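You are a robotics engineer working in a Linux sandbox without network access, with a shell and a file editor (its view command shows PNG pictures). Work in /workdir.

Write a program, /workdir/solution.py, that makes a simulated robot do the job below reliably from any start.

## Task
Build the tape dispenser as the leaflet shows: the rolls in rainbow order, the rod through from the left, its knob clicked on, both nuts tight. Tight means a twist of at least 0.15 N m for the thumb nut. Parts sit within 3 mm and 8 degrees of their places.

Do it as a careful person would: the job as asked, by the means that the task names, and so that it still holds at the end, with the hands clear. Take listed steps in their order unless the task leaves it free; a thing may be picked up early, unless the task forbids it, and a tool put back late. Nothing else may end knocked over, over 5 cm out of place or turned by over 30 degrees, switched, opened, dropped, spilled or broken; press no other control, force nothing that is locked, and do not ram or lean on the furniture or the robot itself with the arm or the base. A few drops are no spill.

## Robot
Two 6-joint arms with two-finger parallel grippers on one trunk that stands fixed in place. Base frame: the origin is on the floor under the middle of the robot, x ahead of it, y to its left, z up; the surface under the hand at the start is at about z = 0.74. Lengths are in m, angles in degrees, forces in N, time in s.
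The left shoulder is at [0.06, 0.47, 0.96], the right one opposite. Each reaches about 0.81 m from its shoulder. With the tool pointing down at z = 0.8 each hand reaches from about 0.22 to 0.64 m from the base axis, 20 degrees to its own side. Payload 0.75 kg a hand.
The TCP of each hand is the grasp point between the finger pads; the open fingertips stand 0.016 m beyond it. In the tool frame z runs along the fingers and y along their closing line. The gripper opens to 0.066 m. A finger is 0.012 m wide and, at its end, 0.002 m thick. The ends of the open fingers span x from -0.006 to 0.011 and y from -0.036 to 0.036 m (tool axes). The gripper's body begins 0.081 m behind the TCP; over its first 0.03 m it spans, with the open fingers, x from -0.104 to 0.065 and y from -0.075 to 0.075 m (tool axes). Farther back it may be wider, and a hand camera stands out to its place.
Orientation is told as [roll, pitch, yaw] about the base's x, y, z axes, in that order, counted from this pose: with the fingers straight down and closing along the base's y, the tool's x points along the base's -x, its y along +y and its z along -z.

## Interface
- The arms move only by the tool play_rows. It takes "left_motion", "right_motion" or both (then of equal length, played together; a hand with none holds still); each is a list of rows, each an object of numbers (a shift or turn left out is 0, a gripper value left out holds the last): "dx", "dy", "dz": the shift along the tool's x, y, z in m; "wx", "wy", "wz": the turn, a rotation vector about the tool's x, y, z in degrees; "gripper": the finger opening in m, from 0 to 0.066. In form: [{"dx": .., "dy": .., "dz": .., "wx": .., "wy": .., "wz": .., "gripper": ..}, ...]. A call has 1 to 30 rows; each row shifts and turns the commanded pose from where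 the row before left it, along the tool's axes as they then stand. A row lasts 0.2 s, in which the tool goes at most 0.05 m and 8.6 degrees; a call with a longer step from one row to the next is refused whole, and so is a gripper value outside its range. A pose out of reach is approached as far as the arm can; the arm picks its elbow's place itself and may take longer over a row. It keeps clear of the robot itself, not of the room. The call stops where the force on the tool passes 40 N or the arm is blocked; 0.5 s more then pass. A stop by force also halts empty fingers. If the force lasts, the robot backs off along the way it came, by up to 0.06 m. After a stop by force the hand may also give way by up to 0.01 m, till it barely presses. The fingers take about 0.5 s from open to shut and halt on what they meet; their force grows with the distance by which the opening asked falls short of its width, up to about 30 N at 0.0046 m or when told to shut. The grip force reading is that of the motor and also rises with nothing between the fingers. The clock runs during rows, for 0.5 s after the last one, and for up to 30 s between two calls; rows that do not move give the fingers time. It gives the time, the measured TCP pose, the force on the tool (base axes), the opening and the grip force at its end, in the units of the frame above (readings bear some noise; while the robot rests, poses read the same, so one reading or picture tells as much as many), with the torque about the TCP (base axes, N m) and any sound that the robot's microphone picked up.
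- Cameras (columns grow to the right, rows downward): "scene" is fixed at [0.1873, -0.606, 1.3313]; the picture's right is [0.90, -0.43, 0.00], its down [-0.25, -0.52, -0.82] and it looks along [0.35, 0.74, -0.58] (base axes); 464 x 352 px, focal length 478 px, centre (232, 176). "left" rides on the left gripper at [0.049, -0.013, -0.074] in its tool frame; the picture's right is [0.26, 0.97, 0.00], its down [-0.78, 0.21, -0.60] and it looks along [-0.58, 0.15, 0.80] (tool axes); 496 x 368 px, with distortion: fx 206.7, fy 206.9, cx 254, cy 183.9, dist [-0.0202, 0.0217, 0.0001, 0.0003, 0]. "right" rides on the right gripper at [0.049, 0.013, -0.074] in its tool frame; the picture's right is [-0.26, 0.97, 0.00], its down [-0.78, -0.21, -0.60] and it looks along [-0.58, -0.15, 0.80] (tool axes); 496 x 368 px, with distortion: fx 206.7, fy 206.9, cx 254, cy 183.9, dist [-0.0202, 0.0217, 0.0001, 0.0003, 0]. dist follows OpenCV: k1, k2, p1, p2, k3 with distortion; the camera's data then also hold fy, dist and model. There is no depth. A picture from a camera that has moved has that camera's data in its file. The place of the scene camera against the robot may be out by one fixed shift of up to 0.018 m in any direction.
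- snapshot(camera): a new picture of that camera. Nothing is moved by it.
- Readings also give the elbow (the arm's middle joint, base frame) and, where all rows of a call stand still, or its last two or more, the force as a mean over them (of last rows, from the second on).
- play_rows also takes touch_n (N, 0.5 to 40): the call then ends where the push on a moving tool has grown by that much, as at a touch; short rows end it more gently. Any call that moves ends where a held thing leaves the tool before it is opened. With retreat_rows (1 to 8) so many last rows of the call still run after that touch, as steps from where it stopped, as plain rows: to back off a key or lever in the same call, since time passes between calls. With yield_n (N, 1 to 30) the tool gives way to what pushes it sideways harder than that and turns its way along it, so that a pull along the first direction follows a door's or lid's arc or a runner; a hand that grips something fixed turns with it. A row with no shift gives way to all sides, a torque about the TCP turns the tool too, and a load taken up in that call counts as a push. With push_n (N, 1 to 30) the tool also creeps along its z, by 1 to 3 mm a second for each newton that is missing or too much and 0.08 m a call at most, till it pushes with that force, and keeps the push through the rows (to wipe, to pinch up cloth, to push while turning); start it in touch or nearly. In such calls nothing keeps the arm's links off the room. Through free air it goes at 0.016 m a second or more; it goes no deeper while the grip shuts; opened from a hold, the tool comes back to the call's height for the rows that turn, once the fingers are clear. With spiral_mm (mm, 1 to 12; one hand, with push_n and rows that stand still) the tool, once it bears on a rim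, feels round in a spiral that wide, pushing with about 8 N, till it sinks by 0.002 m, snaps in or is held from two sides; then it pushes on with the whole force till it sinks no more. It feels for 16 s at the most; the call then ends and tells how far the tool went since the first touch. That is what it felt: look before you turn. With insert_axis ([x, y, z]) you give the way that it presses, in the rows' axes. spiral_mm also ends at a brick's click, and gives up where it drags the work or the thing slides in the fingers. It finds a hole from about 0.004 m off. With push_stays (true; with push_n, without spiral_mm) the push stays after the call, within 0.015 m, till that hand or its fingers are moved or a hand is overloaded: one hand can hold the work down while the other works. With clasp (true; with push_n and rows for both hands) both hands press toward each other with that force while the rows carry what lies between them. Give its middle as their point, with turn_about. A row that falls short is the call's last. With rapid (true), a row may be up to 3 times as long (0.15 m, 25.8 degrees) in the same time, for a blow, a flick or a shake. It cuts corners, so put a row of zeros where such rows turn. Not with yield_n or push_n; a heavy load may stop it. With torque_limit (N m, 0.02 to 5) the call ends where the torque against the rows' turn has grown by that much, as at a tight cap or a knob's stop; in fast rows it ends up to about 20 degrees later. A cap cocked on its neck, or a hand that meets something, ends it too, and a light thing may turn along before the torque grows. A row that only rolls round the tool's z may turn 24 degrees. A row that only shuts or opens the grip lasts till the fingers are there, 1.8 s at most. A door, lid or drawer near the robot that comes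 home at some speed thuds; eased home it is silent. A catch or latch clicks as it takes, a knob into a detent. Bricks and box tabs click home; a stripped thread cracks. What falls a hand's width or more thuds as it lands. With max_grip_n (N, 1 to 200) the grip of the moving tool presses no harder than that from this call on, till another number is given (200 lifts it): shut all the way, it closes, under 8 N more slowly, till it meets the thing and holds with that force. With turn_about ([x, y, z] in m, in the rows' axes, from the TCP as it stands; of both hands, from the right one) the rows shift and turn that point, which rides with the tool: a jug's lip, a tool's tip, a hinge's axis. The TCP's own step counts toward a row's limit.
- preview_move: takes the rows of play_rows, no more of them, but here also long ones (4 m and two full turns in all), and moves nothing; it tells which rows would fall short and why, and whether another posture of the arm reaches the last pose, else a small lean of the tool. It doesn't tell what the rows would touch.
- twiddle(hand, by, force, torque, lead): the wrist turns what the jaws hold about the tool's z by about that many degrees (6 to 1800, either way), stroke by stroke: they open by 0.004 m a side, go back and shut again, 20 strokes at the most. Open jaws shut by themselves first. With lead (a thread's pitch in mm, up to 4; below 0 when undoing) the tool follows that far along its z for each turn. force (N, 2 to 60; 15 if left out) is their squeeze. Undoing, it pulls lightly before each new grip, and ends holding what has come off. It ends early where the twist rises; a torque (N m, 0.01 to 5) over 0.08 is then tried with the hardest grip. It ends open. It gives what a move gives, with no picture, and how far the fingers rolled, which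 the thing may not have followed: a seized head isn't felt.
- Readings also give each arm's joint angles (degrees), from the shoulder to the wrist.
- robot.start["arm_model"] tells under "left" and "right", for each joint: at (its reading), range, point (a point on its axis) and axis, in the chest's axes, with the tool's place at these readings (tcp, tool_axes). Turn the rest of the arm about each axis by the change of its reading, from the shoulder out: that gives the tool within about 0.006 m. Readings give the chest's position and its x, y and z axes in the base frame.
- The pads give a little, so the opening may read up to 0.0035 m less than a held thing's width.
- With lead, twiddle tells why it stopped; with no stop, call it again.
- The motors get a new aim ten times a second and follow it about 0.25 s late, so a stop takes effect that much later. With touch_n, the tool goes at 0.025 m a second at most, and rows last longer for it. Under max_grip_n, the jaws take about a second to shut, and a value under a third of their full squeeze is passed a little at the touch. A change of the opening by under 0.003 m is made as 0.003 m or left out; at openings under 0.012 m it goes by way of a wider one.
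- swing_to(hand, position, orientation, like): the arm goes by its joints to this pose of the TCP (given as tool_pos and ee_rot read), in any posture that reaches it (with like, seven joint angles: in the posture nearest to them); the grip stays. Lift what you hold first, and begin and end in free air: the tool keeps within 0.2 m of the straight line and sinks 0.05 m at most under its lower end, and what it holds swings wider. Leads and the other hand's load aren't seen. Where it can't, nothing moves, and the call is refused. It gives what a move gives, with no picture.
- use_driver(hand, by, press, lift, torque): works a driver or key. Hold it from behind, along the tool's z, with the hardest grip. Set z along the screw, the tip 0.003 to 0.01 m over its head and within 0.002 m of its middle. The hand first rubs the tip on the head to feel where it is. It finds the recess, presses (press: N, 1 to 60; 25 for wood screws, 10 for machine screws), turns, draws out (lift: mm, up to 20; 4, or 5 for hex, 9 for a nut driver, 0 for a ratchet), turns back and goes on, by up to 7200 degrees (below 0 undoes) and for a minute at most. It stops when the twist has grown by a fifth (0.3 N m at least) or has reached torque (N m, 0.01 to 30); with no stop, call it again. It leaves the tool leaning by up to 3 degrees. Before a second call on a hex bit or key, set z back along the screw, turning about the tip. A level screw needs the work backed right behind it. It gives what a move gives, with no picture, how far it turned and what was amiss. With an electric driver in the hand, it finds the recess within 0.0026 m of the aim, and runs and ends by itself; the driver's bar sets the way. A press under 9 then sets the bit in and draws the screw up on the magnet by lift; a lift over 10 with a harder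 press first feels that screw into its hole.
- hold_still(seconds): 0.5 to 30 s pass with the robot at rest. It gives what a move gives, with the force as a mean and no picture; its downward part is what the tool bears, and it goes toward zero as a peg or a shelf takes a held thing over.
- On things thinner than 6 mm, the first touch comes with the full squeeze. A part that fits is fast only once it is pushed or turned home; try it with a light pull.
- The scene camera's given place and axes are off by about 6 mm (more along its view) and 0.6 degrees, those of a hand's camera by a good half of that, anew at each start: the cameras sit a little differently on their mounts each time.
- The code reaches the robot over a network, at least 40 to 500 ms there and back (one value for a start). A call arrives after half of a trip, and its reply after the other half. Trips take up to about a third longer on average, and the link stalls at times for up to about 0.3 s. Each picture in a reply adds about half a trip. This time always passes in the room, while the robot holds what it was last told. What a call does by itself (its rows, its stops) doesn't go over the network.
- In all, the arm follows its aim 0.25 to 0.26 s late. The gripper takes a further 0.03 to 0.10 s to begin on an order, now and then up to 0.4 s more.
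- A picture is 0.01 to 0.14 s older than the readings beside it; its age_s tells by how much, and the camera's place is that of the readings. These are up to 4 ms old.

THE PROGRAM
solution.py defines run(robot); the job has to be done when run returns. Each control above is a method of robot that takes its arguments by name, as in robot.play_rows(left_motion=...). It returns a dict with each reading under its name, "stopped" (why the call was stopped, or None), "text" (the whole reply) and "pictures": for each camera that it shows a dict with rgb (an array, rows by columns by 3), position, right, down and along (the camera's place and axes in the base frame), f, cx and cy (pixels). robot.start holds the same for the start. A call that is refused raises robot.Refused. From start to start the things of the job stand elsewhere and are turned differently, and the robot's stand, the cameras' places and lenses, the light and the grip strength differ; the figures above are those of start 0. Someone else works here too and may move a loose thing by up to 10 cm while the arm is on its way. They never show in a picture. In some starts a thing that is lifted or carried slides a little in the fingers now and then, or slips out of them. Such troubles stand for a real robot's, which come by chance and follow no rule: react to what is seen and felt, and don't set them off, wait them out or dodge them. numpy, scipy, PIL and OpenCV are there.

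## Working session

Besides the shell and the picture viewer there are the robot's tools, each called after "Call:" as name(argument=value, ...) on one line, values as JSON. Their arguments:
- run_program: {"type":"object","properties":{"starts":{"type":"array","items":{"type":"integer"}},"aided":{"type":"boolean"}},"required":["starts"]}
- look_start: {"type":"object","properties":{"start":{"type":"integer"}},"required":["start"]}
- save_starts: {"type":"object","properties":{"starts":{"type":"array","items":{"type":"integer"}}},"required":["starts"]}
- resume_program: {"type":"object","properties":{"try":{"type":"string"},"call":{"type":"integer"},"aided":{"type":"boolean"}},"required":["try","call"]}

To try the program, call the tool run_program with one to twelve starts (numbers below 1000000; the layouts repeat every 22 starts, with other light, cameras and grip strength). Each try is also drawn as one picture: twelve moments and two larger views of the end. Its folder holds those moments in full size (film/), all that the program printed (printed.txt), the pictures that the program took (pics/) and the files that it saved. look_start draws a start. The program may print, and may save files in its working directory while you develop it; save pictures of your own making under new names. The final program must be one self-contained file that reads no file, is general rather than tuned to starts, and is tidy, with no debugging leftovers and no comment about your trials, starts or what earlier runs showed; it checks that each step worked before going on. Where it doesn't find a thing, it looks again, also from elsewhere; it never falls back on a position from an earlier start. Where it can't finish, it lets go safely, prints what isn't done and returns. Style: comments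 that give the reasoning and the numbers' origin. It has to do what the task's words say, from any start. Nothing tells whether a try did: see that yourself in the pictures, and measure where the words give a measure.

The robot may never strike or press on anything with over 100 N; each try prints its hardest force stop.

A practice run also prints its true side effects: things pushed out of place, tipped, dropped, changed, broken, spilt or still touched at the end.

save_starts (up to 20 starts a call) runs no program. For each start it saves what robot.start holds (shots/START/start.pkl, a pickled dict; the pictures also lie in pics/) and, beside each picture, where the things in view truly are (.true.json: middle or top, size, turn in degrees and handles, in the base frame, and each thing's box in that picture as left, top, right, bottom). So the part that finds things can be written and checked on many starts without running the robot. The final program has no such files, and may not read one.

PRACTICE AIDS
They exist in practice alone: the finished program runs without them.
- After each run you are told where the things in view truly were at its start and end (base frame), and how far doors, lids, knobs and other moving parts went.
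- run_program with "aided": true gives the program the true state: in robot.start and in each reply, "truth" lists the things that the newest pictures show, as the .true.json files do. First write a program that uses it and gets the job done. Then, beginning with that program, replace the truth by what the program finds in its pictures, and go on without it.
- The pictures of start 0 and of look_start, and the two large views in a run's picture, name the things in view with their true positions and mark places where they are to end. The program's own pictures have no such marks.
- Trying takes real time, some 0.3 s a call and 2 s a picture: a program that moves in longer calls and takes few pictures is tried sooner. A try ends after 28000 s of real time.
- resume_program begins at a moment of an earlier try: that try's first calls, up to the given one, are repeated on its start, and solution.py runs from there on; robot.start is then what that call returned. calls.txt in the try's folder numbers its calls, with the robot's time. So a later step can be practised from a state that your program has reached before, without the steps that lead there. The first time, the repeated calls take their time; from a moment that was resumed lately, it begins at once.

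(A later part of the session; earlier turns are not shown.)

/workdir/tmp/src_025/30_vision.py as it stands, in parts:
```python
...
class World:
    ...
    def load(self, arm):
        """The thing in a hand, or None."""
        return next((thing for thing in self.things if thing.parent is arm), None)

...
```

```bash
cd /workdir && cat src/40_plan.py src/47_station.py
```

```text
# ---------------------------------------------------------------------------- planning

# The joints' ranges, less a margin. A straighter elbow reads its own friction as a force stop,
# and near a straight wrist the two rolling joints would have to race.
LOWEST = np.array([-60, -70, 38, -150, 10, -168])
HIGHEST = np.array([120, 68.3, 165, 150, 121, 168])
STEEPEST = 58.0  # the hand's body meets the table if the tool leans farther
PLAY = 9 * MM    # the jaws open this much wider than what they are to take
DETOUR = 5.0     # the cost of putting a thing down on the way to take it anew
PARK = np.array([5.0, -25, 120, 0, 80, 0])  # drawn back beside the work, where an arm neither hides nor hinders
# The cost of a sight line, from its x and y in a seat's axes.
ASPECTS = {"any": lambda x, y: 0 * x, "edge": lambda x, y: 4 * x ** 2, "face": lambda x, y: 10 * (1 - x ** 2) ** 3,
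           "side": lambda x, y: 11.5 * (1 - y ** 2)}


def gaps(solids, obstacles, enough):
    """Least distance, up to enough, from each of a stack of placings of some solids to the obstacles."""
    least = np.full(len(solids[0][1]), enough)
    others = [(hull, inv(pose), carry(pose, hull.centre[None])[0]) for shape, pose in obstacles for hull in shape.hulls]
    for shape, poses in solids:
        for hull in shape.hulls:
            centres = carry(poses, hull.centre[None])
            apart = norm(centres - np.reshape([each[2] for each in others], (-1, 3))) - [each[0].radius for each in others]
            for k in np.flatnonzero(apart.min(0) < hull.radius + enough):
                other, back, _ = others[k]
                near = np.flatnonzero((apart[:, k] < hull.radius + least) & (least > 0))
                near = near[other.parted(hull, back @ poses[near]) < least[near]]
                near = near[hull.parted(other, inv(back @ poses[near])) < least[near]]
                if len(near):
                    least[near] = np.minimum(least[near], other.gap(hull, back @ poses[near]))
    return least


def tilt_of(tools):
    return np.degrees(np.arccos(np.clip(-tools[..., 2, 2], -1, 1)))


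def stretch_cost(shoulder, elbow):
    cost = (np.maximum(72 - elbow, 0) / 20) ** 2 + (np.maximum(50 - elbow, 0) / 5) ** 2
    return np.where((elbow < LOWEST[2]) | (shoulder > HIGHEST[1]), UNABLE, cost)


def posture_cost(joints):
    wrist = (np.maximum(30 - joints[..., 4], 0) / 15) ** 2 + (joints[..., 3] / 110) ** 2 + (joints[..., 5] / 250) ** 2
    outside = ((joints < LOWEST) | (joints > HIGHEST)).any(-1)
    return stretch_cost(joints[..., 1], joints[..., 2]) + wrist + UNABLE * outside


def lean_cost(tools):
    # Jaws that do not close level press the thing on its support, and the lower finger soon meets that.
    return (tilt_of(tools) / 55) ** 2 + (tools[..., 2, 1] / 0.45) ** 2


def holds(kind, pose, taking=False):
    """All tool poses from above that hold a thing lying so, with the number of each one's grasp and a cost for leaning."""
    grasps = GRASPS[kind]
    tools = combine(pose, SYMMETRY[kind], grasps.closings if taking else grasps.poses)
    numbers = np.arange(len(tools)) % len(grasps.poses)
    able = (tilt_of(tools) < STEEPEST) & (np.abs(tools[:, 2, 1]) < 0.6) & (abs(pose[2, 0]) >= 0.75 * grasps.flat[numbers])
    return tools[able], numbers[able], lean_cost(tools[able])


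def released(kind, seat):
    """Where a thing is let go: plates slide the last bit, which leaves the fingers room beside the rolls."""
    return mm(z=4 if kind in PLATES else 0.5) @ seat.pose


def least_by(numbers, costs, count):
    """The least cost (last axis) for each number below count."""
    return np.stack([costs[..., numbers == k].min(-1, initial=UNABLE) for k in range(count)], -1)


class Planner:
    """Chooses grasps, ways and places to look from. It moves nothing."""

    def __init__(self, world):
        self.world = world
        self.arms = world.arms

    def other(self, arm):
        return self.arms[arm is self.arms[0]]

    def standing(self, but=()):
        """Solids of the things that no hand holds, but for some and what rides on them."""
        return [(thing.shape, thing.pose) for thing in self.world.things
                if not {thing, thing.parent} & {*but, *self.arms}]

    def room(self, arm, joints, width, but=(), rival=(), loaded=False):
        """The room around a hand for each row of joints, in mm as they count for a finger, up to 10: to known things, and to clutter.

        The hand's body swings farther and is known less well, so it needs more. The robot itself
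        keeps its arms apart, so the rival's solids need the most.
        """
        solids, obstacles = arm.solids(joints, width), self.standing(but) + [(BEAM, EYE)]
        fine = solids[:2] + [(thing.shape, solids[2][1] @ thing.local)
                             for thing in self.world.things if loaded and thing.parent is arm]
        rooms, heights = [gaps(fine, obstacles, 10 * MM), gaps(solids[2:], obstacles, 25 * MM) / 2.5], []
        if rival:
            rooms.append((gaps(fine + solids[2:], rival, 45 * MM) - 15 * MM) / 3)
        for group, floor, share in ((fine, TABLE - 6 * MM, 1), (solids[2:], TABLE, 0.4)):
            points = np.hstack([carry(poses, hull.points[::3]) for shape, poses in group for hull in shape.hulls])
            rooms.append((points[..., 2].min(1) - floor) * share)
            heights.append((points[..., 2] - self.world.clutter.height(points)).min(1))
        # The clutter's heights are upper bounds, so reaching into them is costly but not ruled out.
        return np.array([np.min(rooms, 0) / MM, np.interp(np.min(heights, 0) / MM, (-40, 0, 12), (1.2, 4, 10))])

    def price(self, arm, tools, widths, costs=0.0, run_up=None, **around):
        """The cost of putting the tool in each pose with its fingers so wide, perhaps after a straight run-up."""
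        joints = arm.joints_for(tools)
        passed = [joints] if run_up is None else arm.joints_for(shift(np.outer(np.linspace(0, 1, 5), run_up))[:, None] @ tools)
        costs = costs + posture_cost(np.array(passed)).max(0)
        able = np.flatnonzero(costs < UNABLE)
        if len(able):
            room, over = self.room(arm, joints[able], np.broadcast_to(widths, costs.shape)[able], **around)
            costs[able] += UNABLE * (room < 0.3) + (np.maximum(6 - room, 0) / 2.2) ** 2 + (np.maximum(7 - over, 0) / 1.5) ** 2
        return costs

    def handling(self, arm, thing, pose, taking, wanted=None, run_up=50 * MM * Z):
        """For each grasp: the cost of the best tool pose for taking a thing that lies so, or for putting it so, and that pose."""
        grasps = GRASPS[thing.kind]
        tools, numbers, costs = holds(thing.kind, pose, taking)
        if wanted is not None:
            costs[~wanted[numbers]] = UNABLE
        costs = self.price(arm, tools, grasps.widths[numbers] + (PLAY if taking else PLAY / 3), costs, run_up, but=[thing])
        best = np.tile(EYE, (len(grasps.poses), 1, 1))
        for row in np.argsort(-costs):
            best[numbers[row]] = tools[row]
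        return least_by(numbers, costs, len(grasps.poses)), best

    def rough(self, arm, kind, local, carriers):
        """The same from reach alone, for a thing that rides on each of a stack of level carriers."""
        tools, numbers, costs = holds(kind, local)
        wrists = carry(inv(arm.root) @ carriers, tools[:, :3, 3] - HAND * tools[:, :3, 2])
        costs = costs + stretch_cost(*arm.reach(wrists)[1:])
        # How far the low parts of the hand reach back toward the beam depends on the carrier's heading alone.
        hand = np.hstack([carry(tools, np.vstack([hull.corners for hull in arm.palm.hulls])),
                          carry(tools, mm(0, (-40, 40), -45)[:, :3, 3])])
        headings, which = np.unique(carriers[:, 0, :3], axis=0, return_inverse=True)
        back = np.where(hand[..., 2:] + carriers[0, 2, 3] < BEAM_Z * MM, hand @ headings.T, np.inf).min(1).T[which]
        costs = costs + UNABLE * (carriers[:, :1, 3] + back < (BEAM_X + 10) * MM)
        return least_by(numbers, costs, len(GRASPS[kind].poses))

    def takes(self, thing):
        """For each arm, the cost and the tool pose of each grasp. After mishaps, chance brings other grasps to the fore."""
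        takes = {arm: self.handling(arm, thing, thing.pose, True) for arm in self.arms}
        return {arm: (costs + self.world.random.uniform(0, 2 * max(thing.mishaps - 1, 0), len(costs)), tools)
                for arm, (costs, tools) in takes.items()}

    def puts(self, thing, seat):
        """For each arm that may fill a seat on the base, the cost of doing so with each grasp."""
        puts, run_up = {}, seat.run_up(thing.kind)
        for arm in self.arms:
            puts[arm] = self.handling(arm, thing, released(thing.kind, seat), False, run_up=run_up)[0] + GRASPS[thing.kind].costs
            if thing.kind == "rod":
                puts[arm] += self.handling(arm, thing, shift(run_up) @ seat.pose, False)[0]
            if thing.kind == "knob":  # the other hand has to back the rod
                rod = self.world.all("rod")[0]
                puts[arm] += self.nudging(self.other(arm), rod, rod.pose).min()
        return puts

    def nudging(self, arm, rod, home, rival=()):
        """The cost of each way to push the rod home from where it lies."""
        tools = home @ NUDGES
        costs = (tilt_of(tools) / 55) ** 2 + UNABLE * (tilt_of(tools) > STEEPEST)
        return self.price(arm, tools, 0, costs, (rod.pose @ mm(-15) - home)[:3, 3], but=[rod], rival=rival)

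    def pairing(self, things, seats):
        """Which of some like parts goes to which seat next.

        The hardest pair comes first, while there are still free seats in which to hand it over.
        """
        takes, puts = [self.takes(thing) for thing in things], [self.puts(things[0], seat) for seat in seats]
        costs = np.array([[min(min((take[arm][0] + put[arm]).min() for arm in put),
                               2 * DETOUR + min(take[arm][0].min() for arm in put) + min(each.min() for each in put.values()))
                           for put in puts] for take in takes])
        row, column = max(zip(*linear_sum_assignment(costs)), key=lambda pair: costs[pair] * (costs[pair] < UNABLE))
        return things[row], seats[column]

    def transfer(self, thing, seat):
        """The next carry of a thing toward its seat.

        Returns the whole cost, the arm, the tool's pose on the thing, its width there, and where to put it.
        That is None if the thing can be taken but not set down squarely.
        """
        grasps, takes, puts = GRASPS[thing.kind], self.takes(thing), self.puts(thing, seat)

        def cheapest(onward, place):
            arm = min(onward, key=lambda arm: (takes[arm][0] + onward[arm]).min())
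            costs = takes[arm][0] + onward[arm]
            return costs.min(), arm, takes[arm][1][costs.argmin()], grasps.widths[costs.argmin()], place

        best = cheapest(puts, seat)
        if best[0] < min(take[0].min() for take in takes.values()) + min(put.min() for put in puts.values()) + DETOUR + 1:
            return best
        places, guesses = self.stopovers(thing), []
        for place in places:
            there = {arm: self.rough(arm, thing.kind, place.pose, EYE[None])[0] for arm in self.arms}
            guesses.append(min((takes[arm][0] + there[arm]).min() for arm in takes)
                           + min((there[arm] + puts[arm]).min() for arm in puts) + DETOUR)
        order = np.argsort(guesses)
        for k in [k for k in order if places[k].carrier][:8] + [k for k in order if not places[k].carrier][:12]:
            if guesses[k] < min(best[0] - 1, UNABLE):
                pose = places[k].pose
                later = min((self.handling(arm, thing, pose, True, puts[arm] < UNABLE)[0] + puts[arm]).min() for arm in puts)
                first = {arm: self.handling(arm, thing, pose, False, takes[arm][0] < UNABLE)[0] + later + DETOUR
                         for arm in takes}
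                best = min(best, cheapest(first, places[k]), key=lambda option: option[0])
        return best if best[0] < UNABLE else cheapest(dict.fromkeys(self.arms, min(put.min() for put in puts.values())), None)

    def setting(self, thing, places):
        """The cheapest of some places for a thing as it is held: the cost, the place, and the turn of its symmetry."""
        arm, turns = thing.parent, combine(SYMMETRY[thing.kind])
        tools = combine([released(thing.kind, place) for place in places], inv(thing.local @ turns))
        costs = self.price(arm, tools, arm.width + PLAY / 3, lean_cost(tools), places[0].run_up(thing.kind), but=[thing])
        return costs.min(), places[costs.argmin() // len(turns)], turns[costs.argmin() % len(turns)]

    def stopovers(self, thing):
        """Where a thing can wait for another grasp: on the mat, where plates and rolls have to lie flat, or those in free seats."""
        thin = thing.kind in PLATES + ["roll"]
        poses = self.free_spots(thing, RESTS[thing.kind][:1 if thin else None], np.arange(0, 360, 360 if thing.kind == "roll" else 20))
        return thin * free_seats(self.world, thing.kind) + [Seat(None, pose) for pose in self.world.random.permutation(poses)[:400]]

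    def free_spots(self, thing, rests, yaws, margin=0.025):
        """Poses for a thing on the bare mat, with a margin to everything else."""
        x, y = np.mgrid[0.24:0.62:0.03, -0.3:0.3:0.03].reshape(2, -1)
        poses = combine(shift(np.c_[x, y, 0 * x + TABLE]), turn(Z, yaws), rests)
        outline = np.vstack([hull.points[::4] for hull in thing.shape.hulls[:2]])
        poses = poses[self.world.clutter.distance(carry(poses, outline)).min(1) > margin]
        return poses[gaps([(thing.shape, poses)], self.standing([thing]), margin) >= margin] if len(poses) else poses

    def detours(self, arm, goal):
        """The joints at the corners of ever wider ways to a goal: straight, over the top, and round by some point."""
        ends, random = np.array([arm.joints, arm.joints_for(goal)]), self.world.random
        for k, height in enumerate([0, 0.09, 0.13, 0.18, 0.24, 0.32, *random.uniform(0.05, 0.2, 40)]):
            over = np.array([arm.pose, goal])
            over[:, 2, 3] = np.maximum(over[:, 2, 3], TABLE + height)
            corners = arm.joints_for(over)
            if k > 5:
                corners = np.insert(corners, 1, random.normal(dot(random.dirichlet((1, 1, 1), 6), np.c_[corners.T, PARK]), 15), 0)
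            yield [ends[0], *np.clip(corners, np.minimum(LOWEST, ends.min(0)), np.maximum(HIGHEST, ends.max(0))), ends[1]]

    def route(self, arm, goal):
        """Joints along a way to the goal that keeps clear of everything, as low as it can be; or None."""
        rival, best = self.other(arm).solids(self.other(arm).joints, self.other(arm).width), (np.inf, None)
        for stops in self.detours(arm, goal):
            if len(stops) > 4 and best[0] < 4:
                break
            path = np.vstack([np.linspace(a, b, int(np.abs((b - a) / (1, 1, 1, 3, 3, 5)).max()) + 2)
                              for a, b in zip(stops, stops[1:])])
            room = self.room(arm, path, arm.width, rival=rival, loaded=True).min(0)
            places = arm.pose_at(path)[:, :3, 3]
            # Near a tight start or goal the way may be as tight as they are.
            need = np.min([room[end] - 1 + norm(places - places[end]) / MM / 8 for end in (0, -1)], 0)
            lack = (np.minimum(need, 9.5) - room).max()
            if lack <= 0:
                return path
            if lack < best[0] and room.min() > min(room[0], room[-1], 4) - 1:
                best = lack, path
        return best[1]

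    def viewpoints(self, arm, targets, rival, unlike, frame, aspect):
        """Tool poses, best first, from which a hand's camera sees the target points.

        They keep clear of the rival's solids, differ from its sight line, and show the wanted aspect of a frame.
        """
        centre, distance = targets.mean(0), 0.15
        ahead = np.degrees(np.arctan2(*(centre - arm.shoulder)[1::-1]))
        tools = combine(shift(centre), turn(Z, ahead + np.array([-35, 0, 35])), turn(Y, (20, 0, -25, -50)), TOOL_DOWN,
                        turn(Z, np.arange(0, 360, 30)))
        # This sight line passes just beyond the open fingertips, where they hide nothing.
        sight = arm.mount[:3, :3] @ unit(Z - 0.25 * Y)
        reaches = distance * np.array([1, 1.3, 1.8])
        tools = combine(tools, shift(-arm.mount[:3, 3] - np.outer(reaches, sight)))
        joints, eyes = arm.joints_for(tools), (tools @ arm.mount)[:, :3, 3]
        costs = 3 * np.log(norm(eyes - centre) / distance) + np.abs(joints - arm.joints).sum(1) / 400
        aslant = ASPECTS[aspect](*(unit(centre - eyes) @ frame[:3, :2]).T)
        costs += 3 * np.maximum(unit(centre - eyes) @ unlike, 0) ** 4 + aslant
        near = [thing for thing in self.world.things if norm(thing.pose[:3, 3] - centre) < 12 * MM]
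        for target in targets:
            hidden = np.zeros(len(tools), bool)
            for shape, pose in [*rival, *self.standing(near), (BEAM, EYE)]:
                for hull in shape.hulls:
                    hidden |= hull.blocks(carry(inv(pose), target[None])[0], carry(inv(pose), eyes), -1 * MM)
            costs += hidden * 6 / len(targets)
        first = np.argsort(costs + posture_cost(joints))[:300]
        costs = self.price(arm, tools[first], WIDE, costs[first], rival=rival)
        order = np.argsort(costs)
        return tools[first[order[costs[order] < 12 + 0.7 * aslant.max()]]]
# ---------------------------------------------------------------------------- where to build

NEAREST_STUD = 0.238  # any nearer, and open jaws that turn over it would meet the robot's beam


class Station:
    """Chooses where the base is to stand, and the way to slide it there.

    The rod needs 0.2 m of free run before one end and the knob a hand at the other, so the base
    can seldom stay as it lies. Its poses are a grid of 10 mm and 10 degrees through the present one.
    """

    STEP = np.array([0.01, 0.01, 10])

    def __init__(self, planner):
        self.planner, self.world, self.arms = planner, planner.world, planner.arms
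        self.base = self.world.all("base")[0]
        pose = self.base.pose
        here = np.r_[pose[:2, 3], np.degrees(np.arctan2(pose[1, 0], pose[0, 0]))]
        low, high = (np.rint((np.r_[corner, here[2]] - here) / self.STEP).astype(int) for corner in ((0.24, -0.3), (0.54, 0.16)))
        low, high = np.minimum(low, (0, 0, -24)), np.maximum(high, (0, 0, 24))
        self.numbers = np.arange(np.prod(high - low + 1), dtype=np.int32).reshape(high - low + 1)
        self.places = here + (np.indices(self.numbers.shape).reshape(3, -1).T + low) * self.STEP
        self.start = self.numbers[tuple(-low)]
        others = Clutter(tops_of([thing for thing in self.world.things if self.base not in (thing, thing.parent)]))
        outline = np.unique(self.base.shape.hulls[0].points * (1, 1, 0), axis=0)
        self.room, self.margin = np.zeros((2, len(self.places)))
        for part in np.array_split(self.numbers.ravel(), 40):
            points = carry(self.poses(self.places[part]), outline)
            self.room[part], self.margin[part] = (each.distance(points).min(1) / MM for each in (others, self.world.clutter))
            self.room[part] = np.minimum(self.room[part], points[..., 0].min(1) / MM - BEAM_X + 15)

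    @staticmethod
    def poses(places):
        return shift(np.insert(places[:, :2], 2, TABLE, 1)) @ turn(Z, places[:, 2])

    def ways(self):
        """The cost of sliding the base to each pose, and the pose that comes before it on the way."""
        toll = 1 + (np.maximum(22 - self.room, 0) / 5) ** 2 + (np.maximum(12 - self.margin, 0) / 4) ** 2
        toll[self.room < min(self.room[self.start], 7)] = UNABLE
        for part in np.array_split(np.flatnonzero(toll < UNABLE), 8):
            toll[part] += np.min([self.planner.rough(arm, "base", EYE, self.poses(self.places[part])).min(1) for arm in self.arms], 0)
        links = []
        for step in list(itertools.product((-1, 0, 1), repeat=3))[:13]:
            a, b = (self.numbers[tuple(slice(k * side > 0, -1 if k * side < 0 else None) for k in step)].ravel() for side in (1, -1))
            free = toll[a] + toll[b] < UNABLE
            links.append(((toll[a] + toll[b])[free] / 2 * norm(np.array(step) * (1, 1, 1.5)), a[free], b[free]))
        costs, a, b = (np.concatenate(each) for each in zip(*links))
        return csgraph.dijkstra(csr_matrix((costs, (a, b)), (len(toll),) * 2), False, self.start, True)

    @cached_property
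    def takes(self):
        """The cost of each grasp on each part as it lies now."""
        return {(arm, thing): np.minimum(self.planner.handling(arm, thing, thing.pose, True)[0], 30)
                for arm in self.arms for thing in self.world.things if thing.kind not in CARRIERS}

    def effort(self, bases):
        """A rough cost of all the work with the base in each of these poses."""
        world, planner, takes = self.world, self.planner, self.takes

        def puts(kind, local):
            return {arm: planner.rough(arm, kind, local, bases) + GRASPS[kind].costs for arm in self.arms}

        def fitting(thing, put, detour=DETOUR + 2):
            take = min(takes[arm, thing].min() for arm in self.arms)
            return np.min([np.minimum((takes[arm, thing] + put[arm]).min(1), take + detour + put[arm].min(1)) for arm in put], 0)

        def handover(put):
            return sum(each.min(-1) for each in put.values())

        total = sum(fitting(roll, puts("roll", SEATS["roll", "base"][roll.number])) for roll in world.all("roll"))
        total += sum(fitting(bar, puts("bar", SEATS["bar", "base"][0])) for bar in world.all("bar"))
        for kind in PLATES:
            plates = sorted(world.all(kind), key=lambda plate: plate.pose[1, 3])
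            slots = [puts(kind, local) for local in SEATS[kind, "base"]]
            shared = min((sum(takes[arm, plate].min() for arm in self.arms) for plate in plates), default=UNABLE)
            detour = DETOUR + np.minimum(shared, np.min([handover(slot) for slot in slots], 0))
            total += np.min([sum(fitting(*pair, detour) for pair in zip(plates[::way], slots)) for way in (1, -1)], 0)
        # The rod and the knob are pressed together between the two hands.
        home, out = (puts("rod", SEATS["rod", "base"][0] @ mm(x)) for x in (0, RUN_UP["rod"]))
        knob = puts("knob", SEATS["knob", "base"][0])
        total += np.min([fitting(world.all("rod")[0], {first: 2 * home[first] + out[first]})
                         + fitting(world.all("knob")[0], {second: 2 * knob[second]})
                         for first, second in itertools.permutations(self.arms)], 0)
        for wrists in np.swapaxes(carry(bases, SEATS["nut", "base"][:, :3, 3] + (HAND + FINGERTIP * MM) * Z), 0, 1):
            total += 3 * np.min([stretch_cost(*arm.reach(carry(inv(arm.root), wrists))[1:]) for arm in self.arms], 0)
            total += (np.maximum(NEAREST_STUD + 0.022 - wrists[:, 0], 0) / 0.007) ** 2
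        # The rod passes over the racks, which are empty by then.
        heights = np.maximum(tops_of(world.all("rest", "bar", "knob")), world.clutter.heights)
        run = carry(bases, mm(np.r_[-310:-100:15, 100:150:15], AXIS_Y)[:, :3, 3])
        return total + (np.maximum(40 - Clutter(heights * (heights > 18)).distance(run).min(1) / MM, 0) / 5) ** 2

    def best_way(self, goal=None):
        """Poses along the way to the best place, or to the given one."""
        costs, before = self.ways()
        able = np.flatnonzero(np.isfinite(costs))
        if goal is None:
            able = able[(self.room[able] > 10) & (self.margin[able] > 4)]
            able = np.r_[self.start, self.world.random.permutation(able)[:6000]]
            effort = np.concatenate([self.effort(self.poses(self.places[part])) for part in np.array_split(able, len(able) // 800 + 1)])
            scores = effort + costs[able] / 50 + (np.maximum(25 - self.room[able], 0) / 8) ** 2 + DETOUR * (able != self.start)
            trace("station", self.places[able[scores.argmin()]], "effort", effort[scores.argmin()], "way", costs[able[scores.argmin()]])
        else:
            poses = self.poses(self.places[able])
            scores = norm(poses[:, :3, 3] - goal[:3, 3]) / MM + angle_between(poses, goal) + costs[able] / 1000
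        way = [able[scores.argmin()]]
        while way[0] != self.start:
            way.insert(0, before[way[0]])
        return self.poses(gaussian_filter1d(np.repeat(self.places[[way[0], *way, way[-1]]], 3, 0), 3, 0, mode="nearest"))
```

```bash
cd /workdir && cat src/20_arm.py src/50_motion.py src/15_kinds.py
```

```text
# ---------------------------------------------------------------------------- kinematics

# Link lengths and the upper arm's crank, as robot.start["arm_model"] gives them.
UPPER_ARM, CRANK, LOWER_ARM, HAND = 0.30585, 11.227, 0.3, 0.1998


class Arm:
    """One arm: its kinematics, its latest readings, and how the real arm differs from them.

    The readings are off by a fixed amount in each joint (offsets) and in the arm's footing (root),
    and the camera sits a little off its mount. All three are estimated from the pictures.
    "Read" poses are in the robot's own terms; all others are where things really are.
    """

    def __init__(self, name, start):
        model = start["arm_model"][name]
        self.name = name
        self.side = -1 if name == "left" else 1
        self.shoulder = np.add(model["point"][1], start["chest position"])
        self.palm = palm_shape(self.side)
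        self.offsets, self.root = np.zeros(6), EYE
        self.update(start)
        self.read_mount = inv(self.read_pose) @ camera_pose(start["pictures"][name])
        self.mount = self.read_mount
        self.command, self.in_step = self.read_pose, False  # the commanded pose, and whether it is known exactly
        self.trim = np.zeros(6)

    def update(self, reply):
        self.read_pose = shift(reply[self.name + "_tool_pos"])
        turned = Rotation.from_euler("xyz", reply[self.name + "_ee_rot"], degrees=True)
        self.read_pose[:3, :3] = turned.as_matrix() @ TOOL_DOWN[:3, :3]
        self.joints = self.inverse(self.read_pose)
        self.width = reply[self.name + "_width"]
        self.force, self.torque = np.array(reply[self.name + "_force"]), np.array(reply[self.name + "_wrist_torque"])

    def links(self, joints):
        """Read poses of the wrist's centre (z along the forearm) and of the tool."""
        q = np.moveaxis(joints, -1, 0)
        wrist = (shift(self.shoulder) @ turn(Z, self.side * q[0]) @ turn(Y, q[1] + CRANK) @ shift(UPPER_ARM * Z)
                 @ turn(Y, q[2] - CRANK) @ shift(LOWER_ARM * Z) @ turn(Z, self.side * q[3]))
        return wrist, wrist @ turn(Y, q[4]) @ turn(Z, self.side * q[5]) @ shift(HAND * Z)

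    def forward(self, joints):
        return self.links(joints)[1]

    def reach(self, wrists):
        """The first three joints for read places of the wrist, elbow up. Out of reach, the arm is straight."""
        wrists = wrists - self.shoulder
        cosine = (dot(wrists, wrists) - UPPER_ARM ** 2 - LOWER_ARM ** 2) / (2 * UPPER_ARM * LOWER_ARM)
        bend = np.arccos(np.clip(cosine, -1, 1))
        lean = (np.arctan2(norm(wrists[..., :2]), wrists[..., 2])
                - np.arctan2(LOWER_ARM * np.sin(bend), UPPER_ARM + LOWER_ARM * np.cos(bend)))
        swing = np.arctan2(wrists[..., 1], wrists[..., 0])
        return self.side * np.degrees(swing), np.degrees(lean) - CRANK, np.degrees(bend) + CRANK

    def inverse(self, read_pose):
        """Joints for a read pose of the tool, with the wrist bent forward."""
        waist, shoulder, elbow = self.reach(read_pose[..., :3, 3] - HAND * read_pose[..., :3, 2])
        rest = turn(Y, -shoulder - elbow) @ turn(Z, -self.side * waist) @ read_pose
        return np.stack([waist, shoulder, elbow,
                         self.side * np.degrees(np.arctan2(rest[..., 1, 2], rest[..., 0, 2])),
                         np.degrees(np.arccos(np.clip(rest[..., 2, 2], -1, 1))),
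                         self.side * np.degrees(np.arctan2(rest[..., 2, 1], -rest[..., 2, 0]))], -1)

    def levers(self, joints, point=EYE):
        """How a point on the tool moves (m a radian) with each joint."""
        places = (self.forward(joints + 0.01 * np.eye(7, 6)) @ point)[:, :3, 3]
        return (places[:6] - places[6]) / (0.01 * DEG)

    def lag(self, joints):
        """How far the commands must lead the joints to bear the arm's weight, and beyond that to overcome friction.

        Both grow with the lever that the hand has on a joint. The numbers are fitted to commands and readings.
        """
        lever = -self.levers(joints)[:, 2]
        sag = self.trim + (0, 0.08, -0.31, 0.03, 0, 0) - lever * (0, 2.91, 0.11, 2.39, 1.06, 0)
        return sag, (0.15, 0.19, 0.45, 0.09, 0.2, 0.2) + np.abs(lever) * (0, 1.8, 0, 0.82, 0.51, 0)

    def lose_step(self):
        """The robot has put its command to where the arm is, which is known only roughly."""
        self.command, self.in_step = self.forward(self.joints + self.lag(self.joints)[0]), False

    def pose_at(self, joints):
        return self.root @ self.forward(joints + self.offsets)

    def joints_for(self, pose):
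        return self.inverse(inv(self.root) @ pose) - self.offsets

    @property
    def pose(self):
        return self.pose_at(self.joints)

    def solids(self, joints, width):
        """(shape, pose) of the fingers, the hand's body and the forearm."""
        wrist, tool = (self.root @ link for link in self.links(joints + self.offsets))
        fingers = [(FINGERS[side], tool @ mm(y=side * width / 2 / MM)) for side in (-1, 1)]
        return fingers + [(self.palm, tool), (FOREARM, wrist)]


def camera_pose(picture):
    pose = shift(picture["position"])
    axes = np.array([picture["right"], picture["down"], picture["along"]]).T
    pose[:3, :3] = Rotation.from_matrix(axes).as_matrix()
    return pose
# ---------------------------------------------------------------------------- motion

# A joint that is made to move at all stops about this far from where it should.
SCATTER = np.array([0.06, 0.18, 0.16, 0.11, 0.13, 0.15])
BLOCKED = 18.0  # N upward; friction alone reads half of this
EMPTY = 0.3 * MM  # shut jaws read less than this
STIFFNESS = np.array([2.2, 3.0, 3.5, 1.7, 1.7, 0.5])  # N m for each degree that a command leads its joint
LONGEST_ROW = spread(48, 8.4)[[0, 3]]
ROW_GRAIN = spread(0.1, 0.01)  # the robot rounds each row to this


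class Rig:
    """Moves the arms to where they are really meant to be, in spite of their friction and sag."""

    def __init__(self, robot):
        self.robot = robot
        self.world = World(robot.start)
        self.arms = self.world.arms
        self.sounds = ""

    def call(self, name, **arguments):
        reply = getattr(self.robot, name)(**arguments)
        for arm in self.arms:
            arm.update(reply)
        self.sounds += str(reply.get("heard") or "")
        if reply["stopped"]:  # this resets the commands of both arms, even of one that stood still
            for arm in self.arms:
                arm.lose_step()
        return reply

    def swing(self, arm, joints):
        """Go by the robot's own planner. Rows count from the commanded pose, which is known from here on."""
        command = arm.forward(joints + arm.lag(joints)[0])
        turned = Rotation.from_matrix((command @ TOOL_DOWN)[:3, :3]).as_euler("xyz", degrees=True)
        with suppress(self.robot.Refused):
            reply = self.call("swing_to", hand=arm.name, position=command[:3, 3].tolist(), orientation=turned.tolist(),
                              like=np.insert(joints, 2, 0).tolist())
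            if not reply["stopped"]:
                arm.command, arm.in_step = command, True

    def snapshot(self, arm):
        picture = Picture(self.robot.snapshot(camera=arm.name)["pictures"][arm.name], arm, self.arms)
        trace_picture(self, picture)
        return picture

    def play(self, commands, width=None, free=False, **options):
        """Send joint commands, one a row, to one arm or both. Only a move through free air may fall short."""
        count = max(len(joints) for joints in commands.values())
        poses = np.stack([np.r_[[arm.command], arm.forward(joints[np.minimum(np.arange(count), len(joints) - 1)])]
                          for arm, joints in commands.items()], 1)
        stops = []
        for here, there in zip(poses, poses[1:]):
            parts = int(max((norm(twist_of(move).reshape(2, 3)) / LONGEST_ROW).max() for move in inv(here) @ there)) + 1
            stops.extend(zip(*(blend(a, b, np.linspace(0, 1, parts + 1)[1:]) for a, b in zip(here, there))))
        for first in range(0, len(stops), 30):
            motions = {}
            for k, arm in enumerate(commands):
                rows = motions[arm.name + "_motion"] = []
                for stop in stops[first:first + 30]:
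                    step = np.rint(twist_of(inv(arm.command) @ stop[k]) / ROW_GRAIN) * ROW_GRAIN
                    rows.append(dict(zip(("dx", "dy", "dz", "wx", "wy", "wz"), (step / spread(1000, 1)).round(4).tolist())))
                    arm.command = arm.command @ screw(step)
                if width is not None:
                    rows[0]["gripper"] = float(width)
            reply = self.call("play_rows", **motions, **options)
            short = "out of reach" in reply["text"]
            for arm in commands if short else ():
                arm.lose_step()
            if reply["stopped"] or short:
                break
        if "the held thing left" in reply["text"]:
            self.call("hold_still", seconds=1.5)  # gentle jaws take that long to shut
        for arm in self.arms:
            thing = self.world.load(arm)
            if thing and arm.width < EMPTY:
                self.world.forget(thing)
                raise Trouble(f"the {thing.name} has left the fingers")
        if short and not free:
            raise Trouble("a hand cannot get to where it is needed")
        return reply

    def lead(self, arm, path):
        """Commands that make the joints follow a path: each is pulled ahead the way it has to go."""
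        sag, friction = arm.lag(arm.joints)
        pull = np.clip((arm.inverse(arm.command) - arm.joints - sag) / friction, -0.5, 0.5)
        commands, passed = [], arm.joints
        for joints in path:
            going = np.abs(joints - passed) > 0.015
            pull = np.where(going, np.sign(joints - passed), pull)
            passed = np.where(going, joints, passed)
            sag, friction = arm.lag(joints)
            commands.append(joints + sag + pull * friction)
        return np.array(commands)

    def follow(self, arm, path, free=False, **options):
        """Follow joints that are a row apart. What a move through free air falls short trims the sag."""
        before = arm.joints
        reply = self.play({arm: self.lead(arm, path)}, free=free, **options)
        if free and arm.in_step:
            arm.trim = arm.trim + 0.12 * np.clip(path[-1] - arm.joints, -0.4, 0.4) * (np.abs(path[-1] - before) > 0.5)
        return reply

    def pace(self, arm, path, speed):
        """Joints a row apart along a dense path, at up to this speed (mm a second) and easing out."""
        poses = arm.forward(path)
        lengths = np.maximum(norm(np.diff(poses[:, :3, 3], axis=0)) / MM, 4.5 * angle_between(poses[:-1], poses[1:]))
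        lengths = np.r_[0, np.cumsum(lengths + 1e-6)]
        shares = np.linspace(0, 1, int(1.25 * lengths[-1] / (0.2 * speed)) + 3)[1:]
        marks = lengths[-1] * np.r_[0.6 * shares + 0.4 * np.sin(shares * np.pi / 2) ** 2, 1]
        return np.stack([np.interp(marks, lengths, joint) for joint in path.T], -1)

    def go(self, arm, path, speed, **options):
        return self.follow(arm, self.pace(arm, path, speed), **options)

    def glide(self, arm, stops, speed, **options):
        """Go straight to a tool pose, or from each of a stack of them to the next."""
        stops = [arm.pose, *np.reshape(stops, (-1, 4, 4))]
        poses = np.vstack([blend(a, b, np.linspace(0, 1, 30)) for a, b in zip(stops, stops[1:])])
        return self.go(arm, arm.joints_for(poses), speed, **options)

    def press(self, forces, poses=None):
        """Let hands bear on what they hold with these forces; they are to stay where they are, or in the given poses."""
        commands = {}
        for arm, force in forces.items():
            joints = arm.joints_for(poses[arm]) if poses else arm.joints
            sag, friction = arm.lag(joints)
            lead = arm.levers(joints, TIPS) @ force / STIFFNESS
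            commands[arm] = np.linspace(arm.inverse(arm.command), joints + sag + lead + np.clip(lead, -friction, friction), 5)[1:]
        return self.play(commands)

    def grip(self, arm, width, **options):
        return self.call("play_rows", **{arm.name + "_motion": [{"gripper": float(width)}]}, **options)

    def settle(self, arm, goal, frame, limits, rounds=7):
        """Bring a frame that rides on the tool within limits (a twist in its axes) of where the goal puts it.

        Each joint that is moved adds its scatter, so only those are moved that pay their way. Steps are
        kept small, as a nearly straight wrist would ask for huge ones.
        """
        choices = np.array(list(itertools.product((0, 1), repeat=6)))[1:]
        for _ in range(rounds):
            back = inv(arm.pose @ frame)
            miss = twist_of(back @ goal @ frame) / limits
            if np.abs(miss).max() < 1:
                return True
            if arm.force[2] > BLOCKED:
                break
            slopes = np.array([twist_of(back @ pose @ frame) for pose in arm.pose_at(arm.joints + 0.01 * np.eye(6))])
            slopes = slopes.T / 0.01 / limits[:, None] * choices[:, None]
            steps = dot(inv(np.swapaxes(slopes, 1, 2) @ slopes + np.eye(6) / 9), (miss @ slopes)[:, None])
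            steps /= np.maximum(np.abs(steps).max(1, keepdims=True) / 4, 1)
            expected = norm(dot(slopes, steps[:, None]) - miss) ** 2 + ((slopes * SCATTER) ** 2).sum((1, 2))
            self.follow(arm, arm.joints + np.outer((0.5, 1, 1), steps[expected.argmin()]))
        return False
# ---------------------------------------------------------------------------- how things lie and are held

CARRIERS = ["base", "plate rack", "roll rack", "rest"]
LONG = CARRIERS + ["rod", "bar"]
PLATES = ["divider", "end plate"]
KIT = CARRIERS + 2 * ["end plate"] + 5 * ["divider"] + 6 * ["roll"] + ["knob", "rod", "bar", "nut", "nut"]

FLIPS = turn(Z, (0, 180))
SPINS = np.arange(0, 360, 10)
PINCH = FLIPS @ TOOL_DOWN @ mm(-PAD_X, 0, -FINGERTIP)  # from above, fingertips at the origin, closing along y
ON_END = turn(Y, (90, -90))

# Turns that leave a thing as it was.
SYMMETRY = {"base": EYE, "plate rack": FLIPS, "roll rack": FLIPS, "rest": EYE,
            "roll": combine(FLIPS, turn(X, SPINS)), "divider": FLIPS, "end plate": FLIPS,
            "rod": turn(X, SPINS), "knob": turn(X, SPINS), "bar": combine(FLIPS, turn(X, (0, 180))), "nut": turn(Z, SPINS)}

# The ways in which a thing can rest on a level surface through the origin.
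RESTS = {"base": [EYE], "plate rack": [EYE], "roll rack": [EYE], "rest": [EYE],
         "roll": [mm(z=7.5) @ ON_END[0], mm(z=21)],
         "divider": [mm(z=2) @ ON_END[0], mm(z=-PLATE_FOOT), mm(z=25) @ turn(X, 90)],
         "end plate": [mm(z=4.5) @ ON_END[0], mm(z=-PLATE_FOOT), mm(z=25) @ turn(X, 90)],
         "rod": [mm(z=8.8) @ turn(Y, 1.6)],
         "knob": [*(mm(z=10) @ ON_END), mm(z=11)],
         "bar": [mm(z=6), mm(z=9) @ turn(X, 90)],
         "nut": [mm(z=7.5), mm(z=12.3) @ ON_END[0], mm(z=7.5) @ turn(X, 180)]}

# How far a thing is expected to move between two looks.
ON_TABLE = np.diag(spread((4, 4, 0.02), (0.01, 0.01, 3)))
ANYHOW = np.diag(spread(3, 6))
RIDING = np.diag(spread(0.6, 1))
IN_HAND = np.diag(spread((1.5, 0.7, 1.5), (2, 3, 1)))  # about the fingertips, in the tool's axes
ASKEW = np.diag(spread((2, 1, 2), (6, 5, 4)))
ON_STUD = np.diag(spread((1.5, 1.5, 0.7), 1))
TIPS = mm(PAD_X, 0, FINGERTIP - 3)


def play_of(thing):
    if isinstance(thing.parent, Arm):
        return adjoint(inv(thing.local) @ TIPS) @ IN_HAND * (2 if thing.kind == "roll" else 1)  # a roll gives
    return ON_TABLE if thing.kind in CARRIERS else ON_STUD if thing.kind == "nut" and thing.parent else ANYHOW / 2


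# Where each kind of part can sit on the base or a rack.
SEATS = {("divider", "base"): mm(SLOTS[1:-1], AXIS_Y, AXIS_Z), ("divider", "plate rack"): mm(RACK_SLOTS[1:-1], 0, AXIS_Z),
         ("end plate", "base"): mm(SLOTS[::6], AXIS_Y, AXIS_Z), ("end plate", "plate rack"): mm(RACK_SLOTS[::6], 0, AXIS_Z),
         ("roll", "base"): mm(POCKETS, AXIS_Y, ROLL_Z), ("roll", "roll rack"): mm(RACK_POCKETS, 0, 28.8),
         ("rod", "base"): mm([-4], AXIS_Y, AXIS_Z), ("rod", "rest"): mm(0, 24.5, 22) @ FLIPS,
         ("knob", "base"): mm([95], AXIS_Y, AXIS_Z), ("knob", "roll rack"): FLIPS @ mm(102, 0, 21),
         ("bar", "base"): mm([0], STUD_Y, 34), ("bar", "rest"): mm([0], -22, 22),
         ("nut", "base"): mm(STUDS, STUD_Y, 47.5)}
# How a part may stand in a seat, the likeliest first. A plate leans in its slot, on top of it, or has gone down
# with one corner only; the rod is short of home.
FOOT = mm(z=PLATE_FOOT)
STANDS = np.r_[combine(mm(z=(0, 11)), turn(Y, (0, 3.5, -3.5))), mm(0, (5, -5), 6) @ turn(X, (14, -14))]
IN_SEAT = dict.fromkeys(PLATES, FOOT @ STANDS @ inv(FOOT))
IN_SEAT["rod"] = mm((0, -4, -8))
ROD_TIP = 101.0  # from the rod's middle
RUN_UP = {"rod": -200.0, "knob": 32.0}  # so far (mm) from its seat, either is 20 mm short of meeting anything


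class Seat:
    """A place for a thing: on a carrier (the base or a rack), or on the table if that is None."""

    def __init__(self, carrier, local):
        self.carrier, self.local = carrier, local

    @property
    def pose(self):
        return self.carrier.pose @ self.local if self.carrier else self.local

    def run_up(self, kind):
        """The shift to where a thing starts on its straight way in."""
        endwise = kind in RUN_UP and self.carrier and self.carrier.kind == "base"
        return MM * (RUN_UP[kind] * self.pose[:3, 0] if endwise else 50 * Z)

    def has(self, thing, millimetres=2.8, degrees=7.5):
        """Whether a thing sits here; the task allows 3 mm and 8 degrees."""
        return bool(norm(thing.pose[:3, 3] - self.pose[:3, 3]) < millimetres * MM
                    and skew(thing.kind, thing.pose, self.pose) < degrees)


def skew(kind, a, b):
    """The angle between two poses of a thing, its symmetry aside."""
    if kind in ("roll", "rod", "knob", "nut"):
        cosine = (inv(a) @ b).diagonal()[2 if kind == "nut" else 0]
        return np.degrees(np.arccos(np.clip(abs(cosine) if kind == "roll" else cosine, -1, 1)))
    return angle_between(combine(a, SYMMETRY[kind]), b).min()


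def seats_on(carriers, kind):
    return [Seat(carrier, local) for carrier in carriers for local in SEATS.get((kind, carrier.kind), ())]


def free_seats(world, kind):
    return [seat for seat in seats_on(world.things, kind) if not any(seat.has(other, 13, 181) for other in world.all(kind, "knob"))]


class Grasps:
    """Ways to hold one kind of thing: tool poses in its axes, its width there, and the cost of fitting it so held."""

    def __init__(self):
        self.poses, self.closings = np.zeros((2, 0, 4, 4))
        self.widths, self.costs, self.flat = np.zeros((3, 0))

    def add(self, frame, leans, beyond, width, cost=0.0, askew=0, flat=False):
        """Close along a frame's y, the hand leaning toward its x, with the fingertips some mm beyond its origin.

        Jaws that close a little askew square the thing up. flat says that it has to lie on its face for this grasp.
        """
        poses, closings = (combine(frame, turn(X, np.multiply(askew, k)), turn(Y, leans), mm(z=-beyond), PINCH) for k in (0, 1))
        self.poses, self.closings = np.r_[self.poses, poses], np.r_[self.closings, closings]
        self.widths, self.costs, self.flat = np.c_[[self.widths, self.costs, self.flat], np.tile([[width * MM], [cost], [flat]], len(poses))]
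        return self


FACES = turn(Z, 90)
LEANS = np.arange(-50, 51, 10)
UNABLE = 1000.0  # the cost of what cannot be done


def plate_grasps(thickness, top):
    """A plate is fitted held by its faces or across its width. One that has fallen may offer no more than its hole and one edge."""
    grasps = Grasps().add(mm(z=10 + 0.38 * top) @ FACES, LEANS, 0, thickness).add(EYE, (40, 50), thickness / 5 - 0.8, 50, 4)
    grasps.add(turn(X, (45, 90, 135, 180)) @ mm(z=18) @ FACES, (-50, -25, 0, 25, 50), 0, thickness, 4)
    grasps.add(EYE, (20, 70, 90, 110, 130), thickness / 3, 50, UNABLE)
    for angle, edge in ((0, 25), (90, top), (-90, -PLATE_FOOT)):  # a fingertip in the hole bears 4.7 mm off its middle
        grasps.add(turn(X, angle) @ mm(y=(edge + 4.7) / 2), (-110, -90, -70, 70, 90, 110), thickness / 3, edge - 4.7,
                   UNABLE, flat=True)
    return grasps


# A leaning fingertip meets a round side 2 mm past its widest, so it must reach at least that far.
# The rod's head and the knob end next to an end plate, so there the hand has to lean outward.
GRASPS = {
    "base": Grasps().add(mm((-13, 13), AXIS_Y - 3, BASE_TOP) @ FACES, (-20, 0, 20), 4.5, 35),
    "roll": (Grasps().add(mm(z=11) @ FACES, 0, 0, 15).add(EYE, (0, 20, 35, 45, 55, 70, 90), 3.5, 42, 0.3)
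             .add(mm(2, 18), (40, 50, 70, 90), 0, 6, UNABLE, flat=True).add(mm(z=12) @ FACES @ turn(X, 13), (-15, 0, 15), 0, 18, 4)),
    "divider": plate_grasps(4, 26).add(turn(X, 90) @ mm(y=-1), (50, 70, 90, 110, 130), 1.3, 54, UNABLE),
    "end plate": plate_grasps(9, 34),
    "rod": Grasps().add(mm(-93), LEANS[:5], 4, 22).add(mm((-65, -15, 30)), LEANS, 4, 12, UNABLE),
    "knob": Grasps().add(mm(2), (15, 30, 45, 55), 3.5, 22).add(EYE, (-90, -70, -45, -20, 0, 70, 90), 3.5, 22, UNABLE),
    "bar": (Grasps().add(EYE, LEANS[5:], 2.5, 18).add(mm(45), LEANS, 2.5, 18, 1)
            .add(mm((0, 45)), LEANS, 2.5, 19, 3, askew=(-12, 12)).add(combine(mm((0, 45)), turn(X, (-28, 28))), LEANS, 3.5, 21, 6)),
    "nut": Grasps().add(mm(z=2.5), np.arange(0, 181, 15), 3, 24),
}
# Shut fingertips whose edge bears on the middle of the rod's head.
NUDGES = combine(turn(X, SPINS), mm(-ROD_TIP), turn(Y, (-22, -30, -40, -50)), mm(-5), PINCH)
```

```bash
cd /workdir && grep -h "wrench" runs/025_start*/printed.txt | cut -c1-140; python - <<'E'
import pickle,glob
p=sorted(glob.glob('shots/*/start.pkl'))[0]
s=pickle.load(open(p,'rb'))
print(s['arm_model']['left']['range'])
E
```

```text
[[-175.0, 175.0], [-104.0, 70.0], [0.0, 0.0], [2.0, 178.0], [-175.0, 175.0], [-105.0, 126.0], [-175.0, 175.0]]
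```

```bash
cd /workdir && grep -n "squeeze\|station\|Looking" runs/025_start74/printed.txt | cut -c1-170; cat dev/lib.py | head -80
```

```text
"""Loads src/*.py into one namespace for offline work."""
import os
os.environ['OPENBLAS_NUM_THREADS']='1'
import glob,pickle,time,sys
JOB=None
def trace(*a): print(*(['#%d'%JOB.robot.n] if JOB else []),*a)
def trace_picture(rig,p):
    p.i=rig.robot.n; os.makedirs('looks',exist_ok=True); cv2.imwrite(f'looks/{p.i}.png',p.rgb[:,:,::-1])
def trace_move(arm,before,path,commands,pull):
    with open('moves.pkl','ab') as f: pickle.dump((arm.name,before,path,commands,pull,arm.joints),f)
for _f in sorted(glob.glob('/workdir/src/*.py')): exec(compile(open(_f).read(),_f,'exec'))
np.set_printoptions(suppress=True,linewidth=200,precision=2,floatmode='fixed',sign=' ')
def load(run):
    s=int(run.split('start')[1]); start=pickle.load(open(f'/workdir/shots/{s}/start.pkl','rb'))
    W=World(start); P=[]
    for n,d in start['pictures'].items(): p=W.picture(n,d); p.i=0; P.append(p)
    for i,l in enumerate(pickle.load(open(f'/workdir/runs/{run}/log.pkl','rb'))):
        if l['name']=='snapshot':
            for a in W.arms: a.update(l['last'])
            for n,d in l['r']['pictures'].items(): p=W.picture(n,d); p.i=i+1; P.append(p)
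    return W,P
KIND={'dispenser base':'base','plate holder':'plate rack','tape holder':'roll rack','rod rest':'rest','spotted tape roll':'roll','divider':'divider','end plate':'end plate','dispenser rod':'rod','rod knob':'knob','tear bar':'bar','thumb nut':'nut'}
def draw(W,p,things=None,s=3,box=None,robot=False,gam=0.75):
    p.aim(p.jitter); things=W.things if things is None else things
    im=((p.rgb[:,:,::-1]/255)**gam*255).astype('u1')
    x0,y0,x1,y1=box or (0,0,496,368)
    im=cv2.warpAffine(im,np.array([[s,0,-s*x0+(s-1)/2],[0,s,-s*y0+(s-1)/2]],float),(int((x1-x0)*s),int((y1-y0)*s)),flags=cv2.INTER_CUBIC)
    def pts(P,c,r=1):
        for u in (p.project(P)-(x0,y0))*s+(s-1)/2:
            if abs(u).max()<4000: cv2.circle(im,tuple(np.round(u*16).astype(int)),int(r*16),c,-1,cv2.LINE_AA,4)
    if things:
        for r,P,t in W.visible(p,things): pts(P,(0,0,255),1 if s>1.6 else .5)
    if robot:
        for sh,pose in p.robot_solids():
            for h in sh.hulls: pts(carry(pose,h.points),(0,255,0),1.5)
    cv2.putText(im,str(getattr(p,'i','')),(5,20),0,0.7,(0,255,255),2)
    return im
def around(W,p,c,half,s,things=None,**k):
    p.aim(p.jitter); u=np.round(p.project(np.array(c))).astype(int); return draw(W,p,things,s,(u[0]-half,u[1]-half,u[0]+half,u[1]+half),**k)
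def montage(ims,n,f):
    ims=list(ims)
    while len(ims)%n: ims.append(ims[0]*0)
    cv2.imwrite(f,np.vstack([np.hstack(ims[i:i+n]) for i in range(0,len(ims),n)]))
def tw(M): return twist_of(M)/spread(1,1)
def calib(W):
    for a in W.arms: print(a.name,a.offsets,'mount',tw(a.mount@inv(a.read_mount)),'root',tw(shift(-a.shoulder)@a.root@shift(a.shoulder)))
def best_views(W,P,thing,n,local=(0,0,0),key=None):
    """pictures in which a local point of a thing is nearest and not hidden by the fingers"""
    c=carry(thing.pose,np.array([local])*MM)[0]; out=[]
    for p in P:
        p.aim(p.jitter); u=p.project(c)
        if p.inside(u,15) and not p.cover(p.robot_solids(),4)[int(u[1]),int(u[0])]: out.append((norm(p.pose[:3,3]-c)/p.focal[0],p))
    out.sort(key=lambda x:x[0]); return c,[p for d,p in out[:n]]
def zoomed(W,p,c,half_mm,size=330,**k):
    p.aim(p.jitter); d=(c-p.pose[:3,3])@p.pose[:3,2]; h=half_mm*MM/d*p.focal[0]; u=p.project(np.array(c))
    return cv2.resize(draw(W,p,k.pop('things',None),size/2/h,(u[0]-h,u[1]-h,u[0]+h,u[1]+h),**k),(size,size))
def calls(run):
    out=[]
    with open(f'/workdir/runs/{run}/log.pkl','rb') as f:
        while True:
            try: out.append(pickle.load(f))
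            except Exception: return out
def jac(arm,q):
    M=arm.forward(q); D=arm.forward(q+.01*np.eye(6))
    return np.c_[D[:,:3,3]-M[:3,3],Rotation.from_matrix(D[:,:3,:3]@M[:3,:3].T).as_rotvec()].T/(.01*DEG)
def plan_view(W,tag='',s=2,extra=()):
    h=W.clutter.heights; im=cv2.applyColorMap(np.clip(h,0,255).astype('u1'),cv2.COLORMAP_JET); im[h==0]=30
    im=cv2.resize(im[::-1,::-1],None,fx=s,fy=s,interpolation=cv2.INTER_NEAREST)
    col=dict(red=(0,0,255),orange=(0,140,255),yellow=(0,255,255),green=(0,200,0),blue=(255,120,0),violet=(255,0,170))
    for sh,pose,c in [(t.shape,t.pose,col.get(t.name.split()[0],(220,220,220))) for t in W.things]+list(extra):
        for hull in sh.hulls:
            u=(GRID[-1,-1]-carry(pose,hull.corners)[:,:2])[:,::-1]/CELL*s+s/2
            cv2.polylines(im,[cv2.convexHull((u*16).astype('i4'))],True,c,1,cv2.LINE_AA,4)
    cv2.putText(im,tag,(5,im.shape[0]-8),0,0.5,(255,255,255),1); return im
def trace_try(thing,pose,share,count):
    if os.environ.get('V'): print("   try", thing.name, pose[:3, 3] / MM, "%.2f" % share, count, tw(inv(pose) @ thing.pose))
def f1(v): return '['+' '.join('%.1f'%x for x in np.ravel(v))+']'
SEEN=[]
def trace_track(S,thing,pose,share,count):
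    d=tw(inv(pose)@thing.pose)
```

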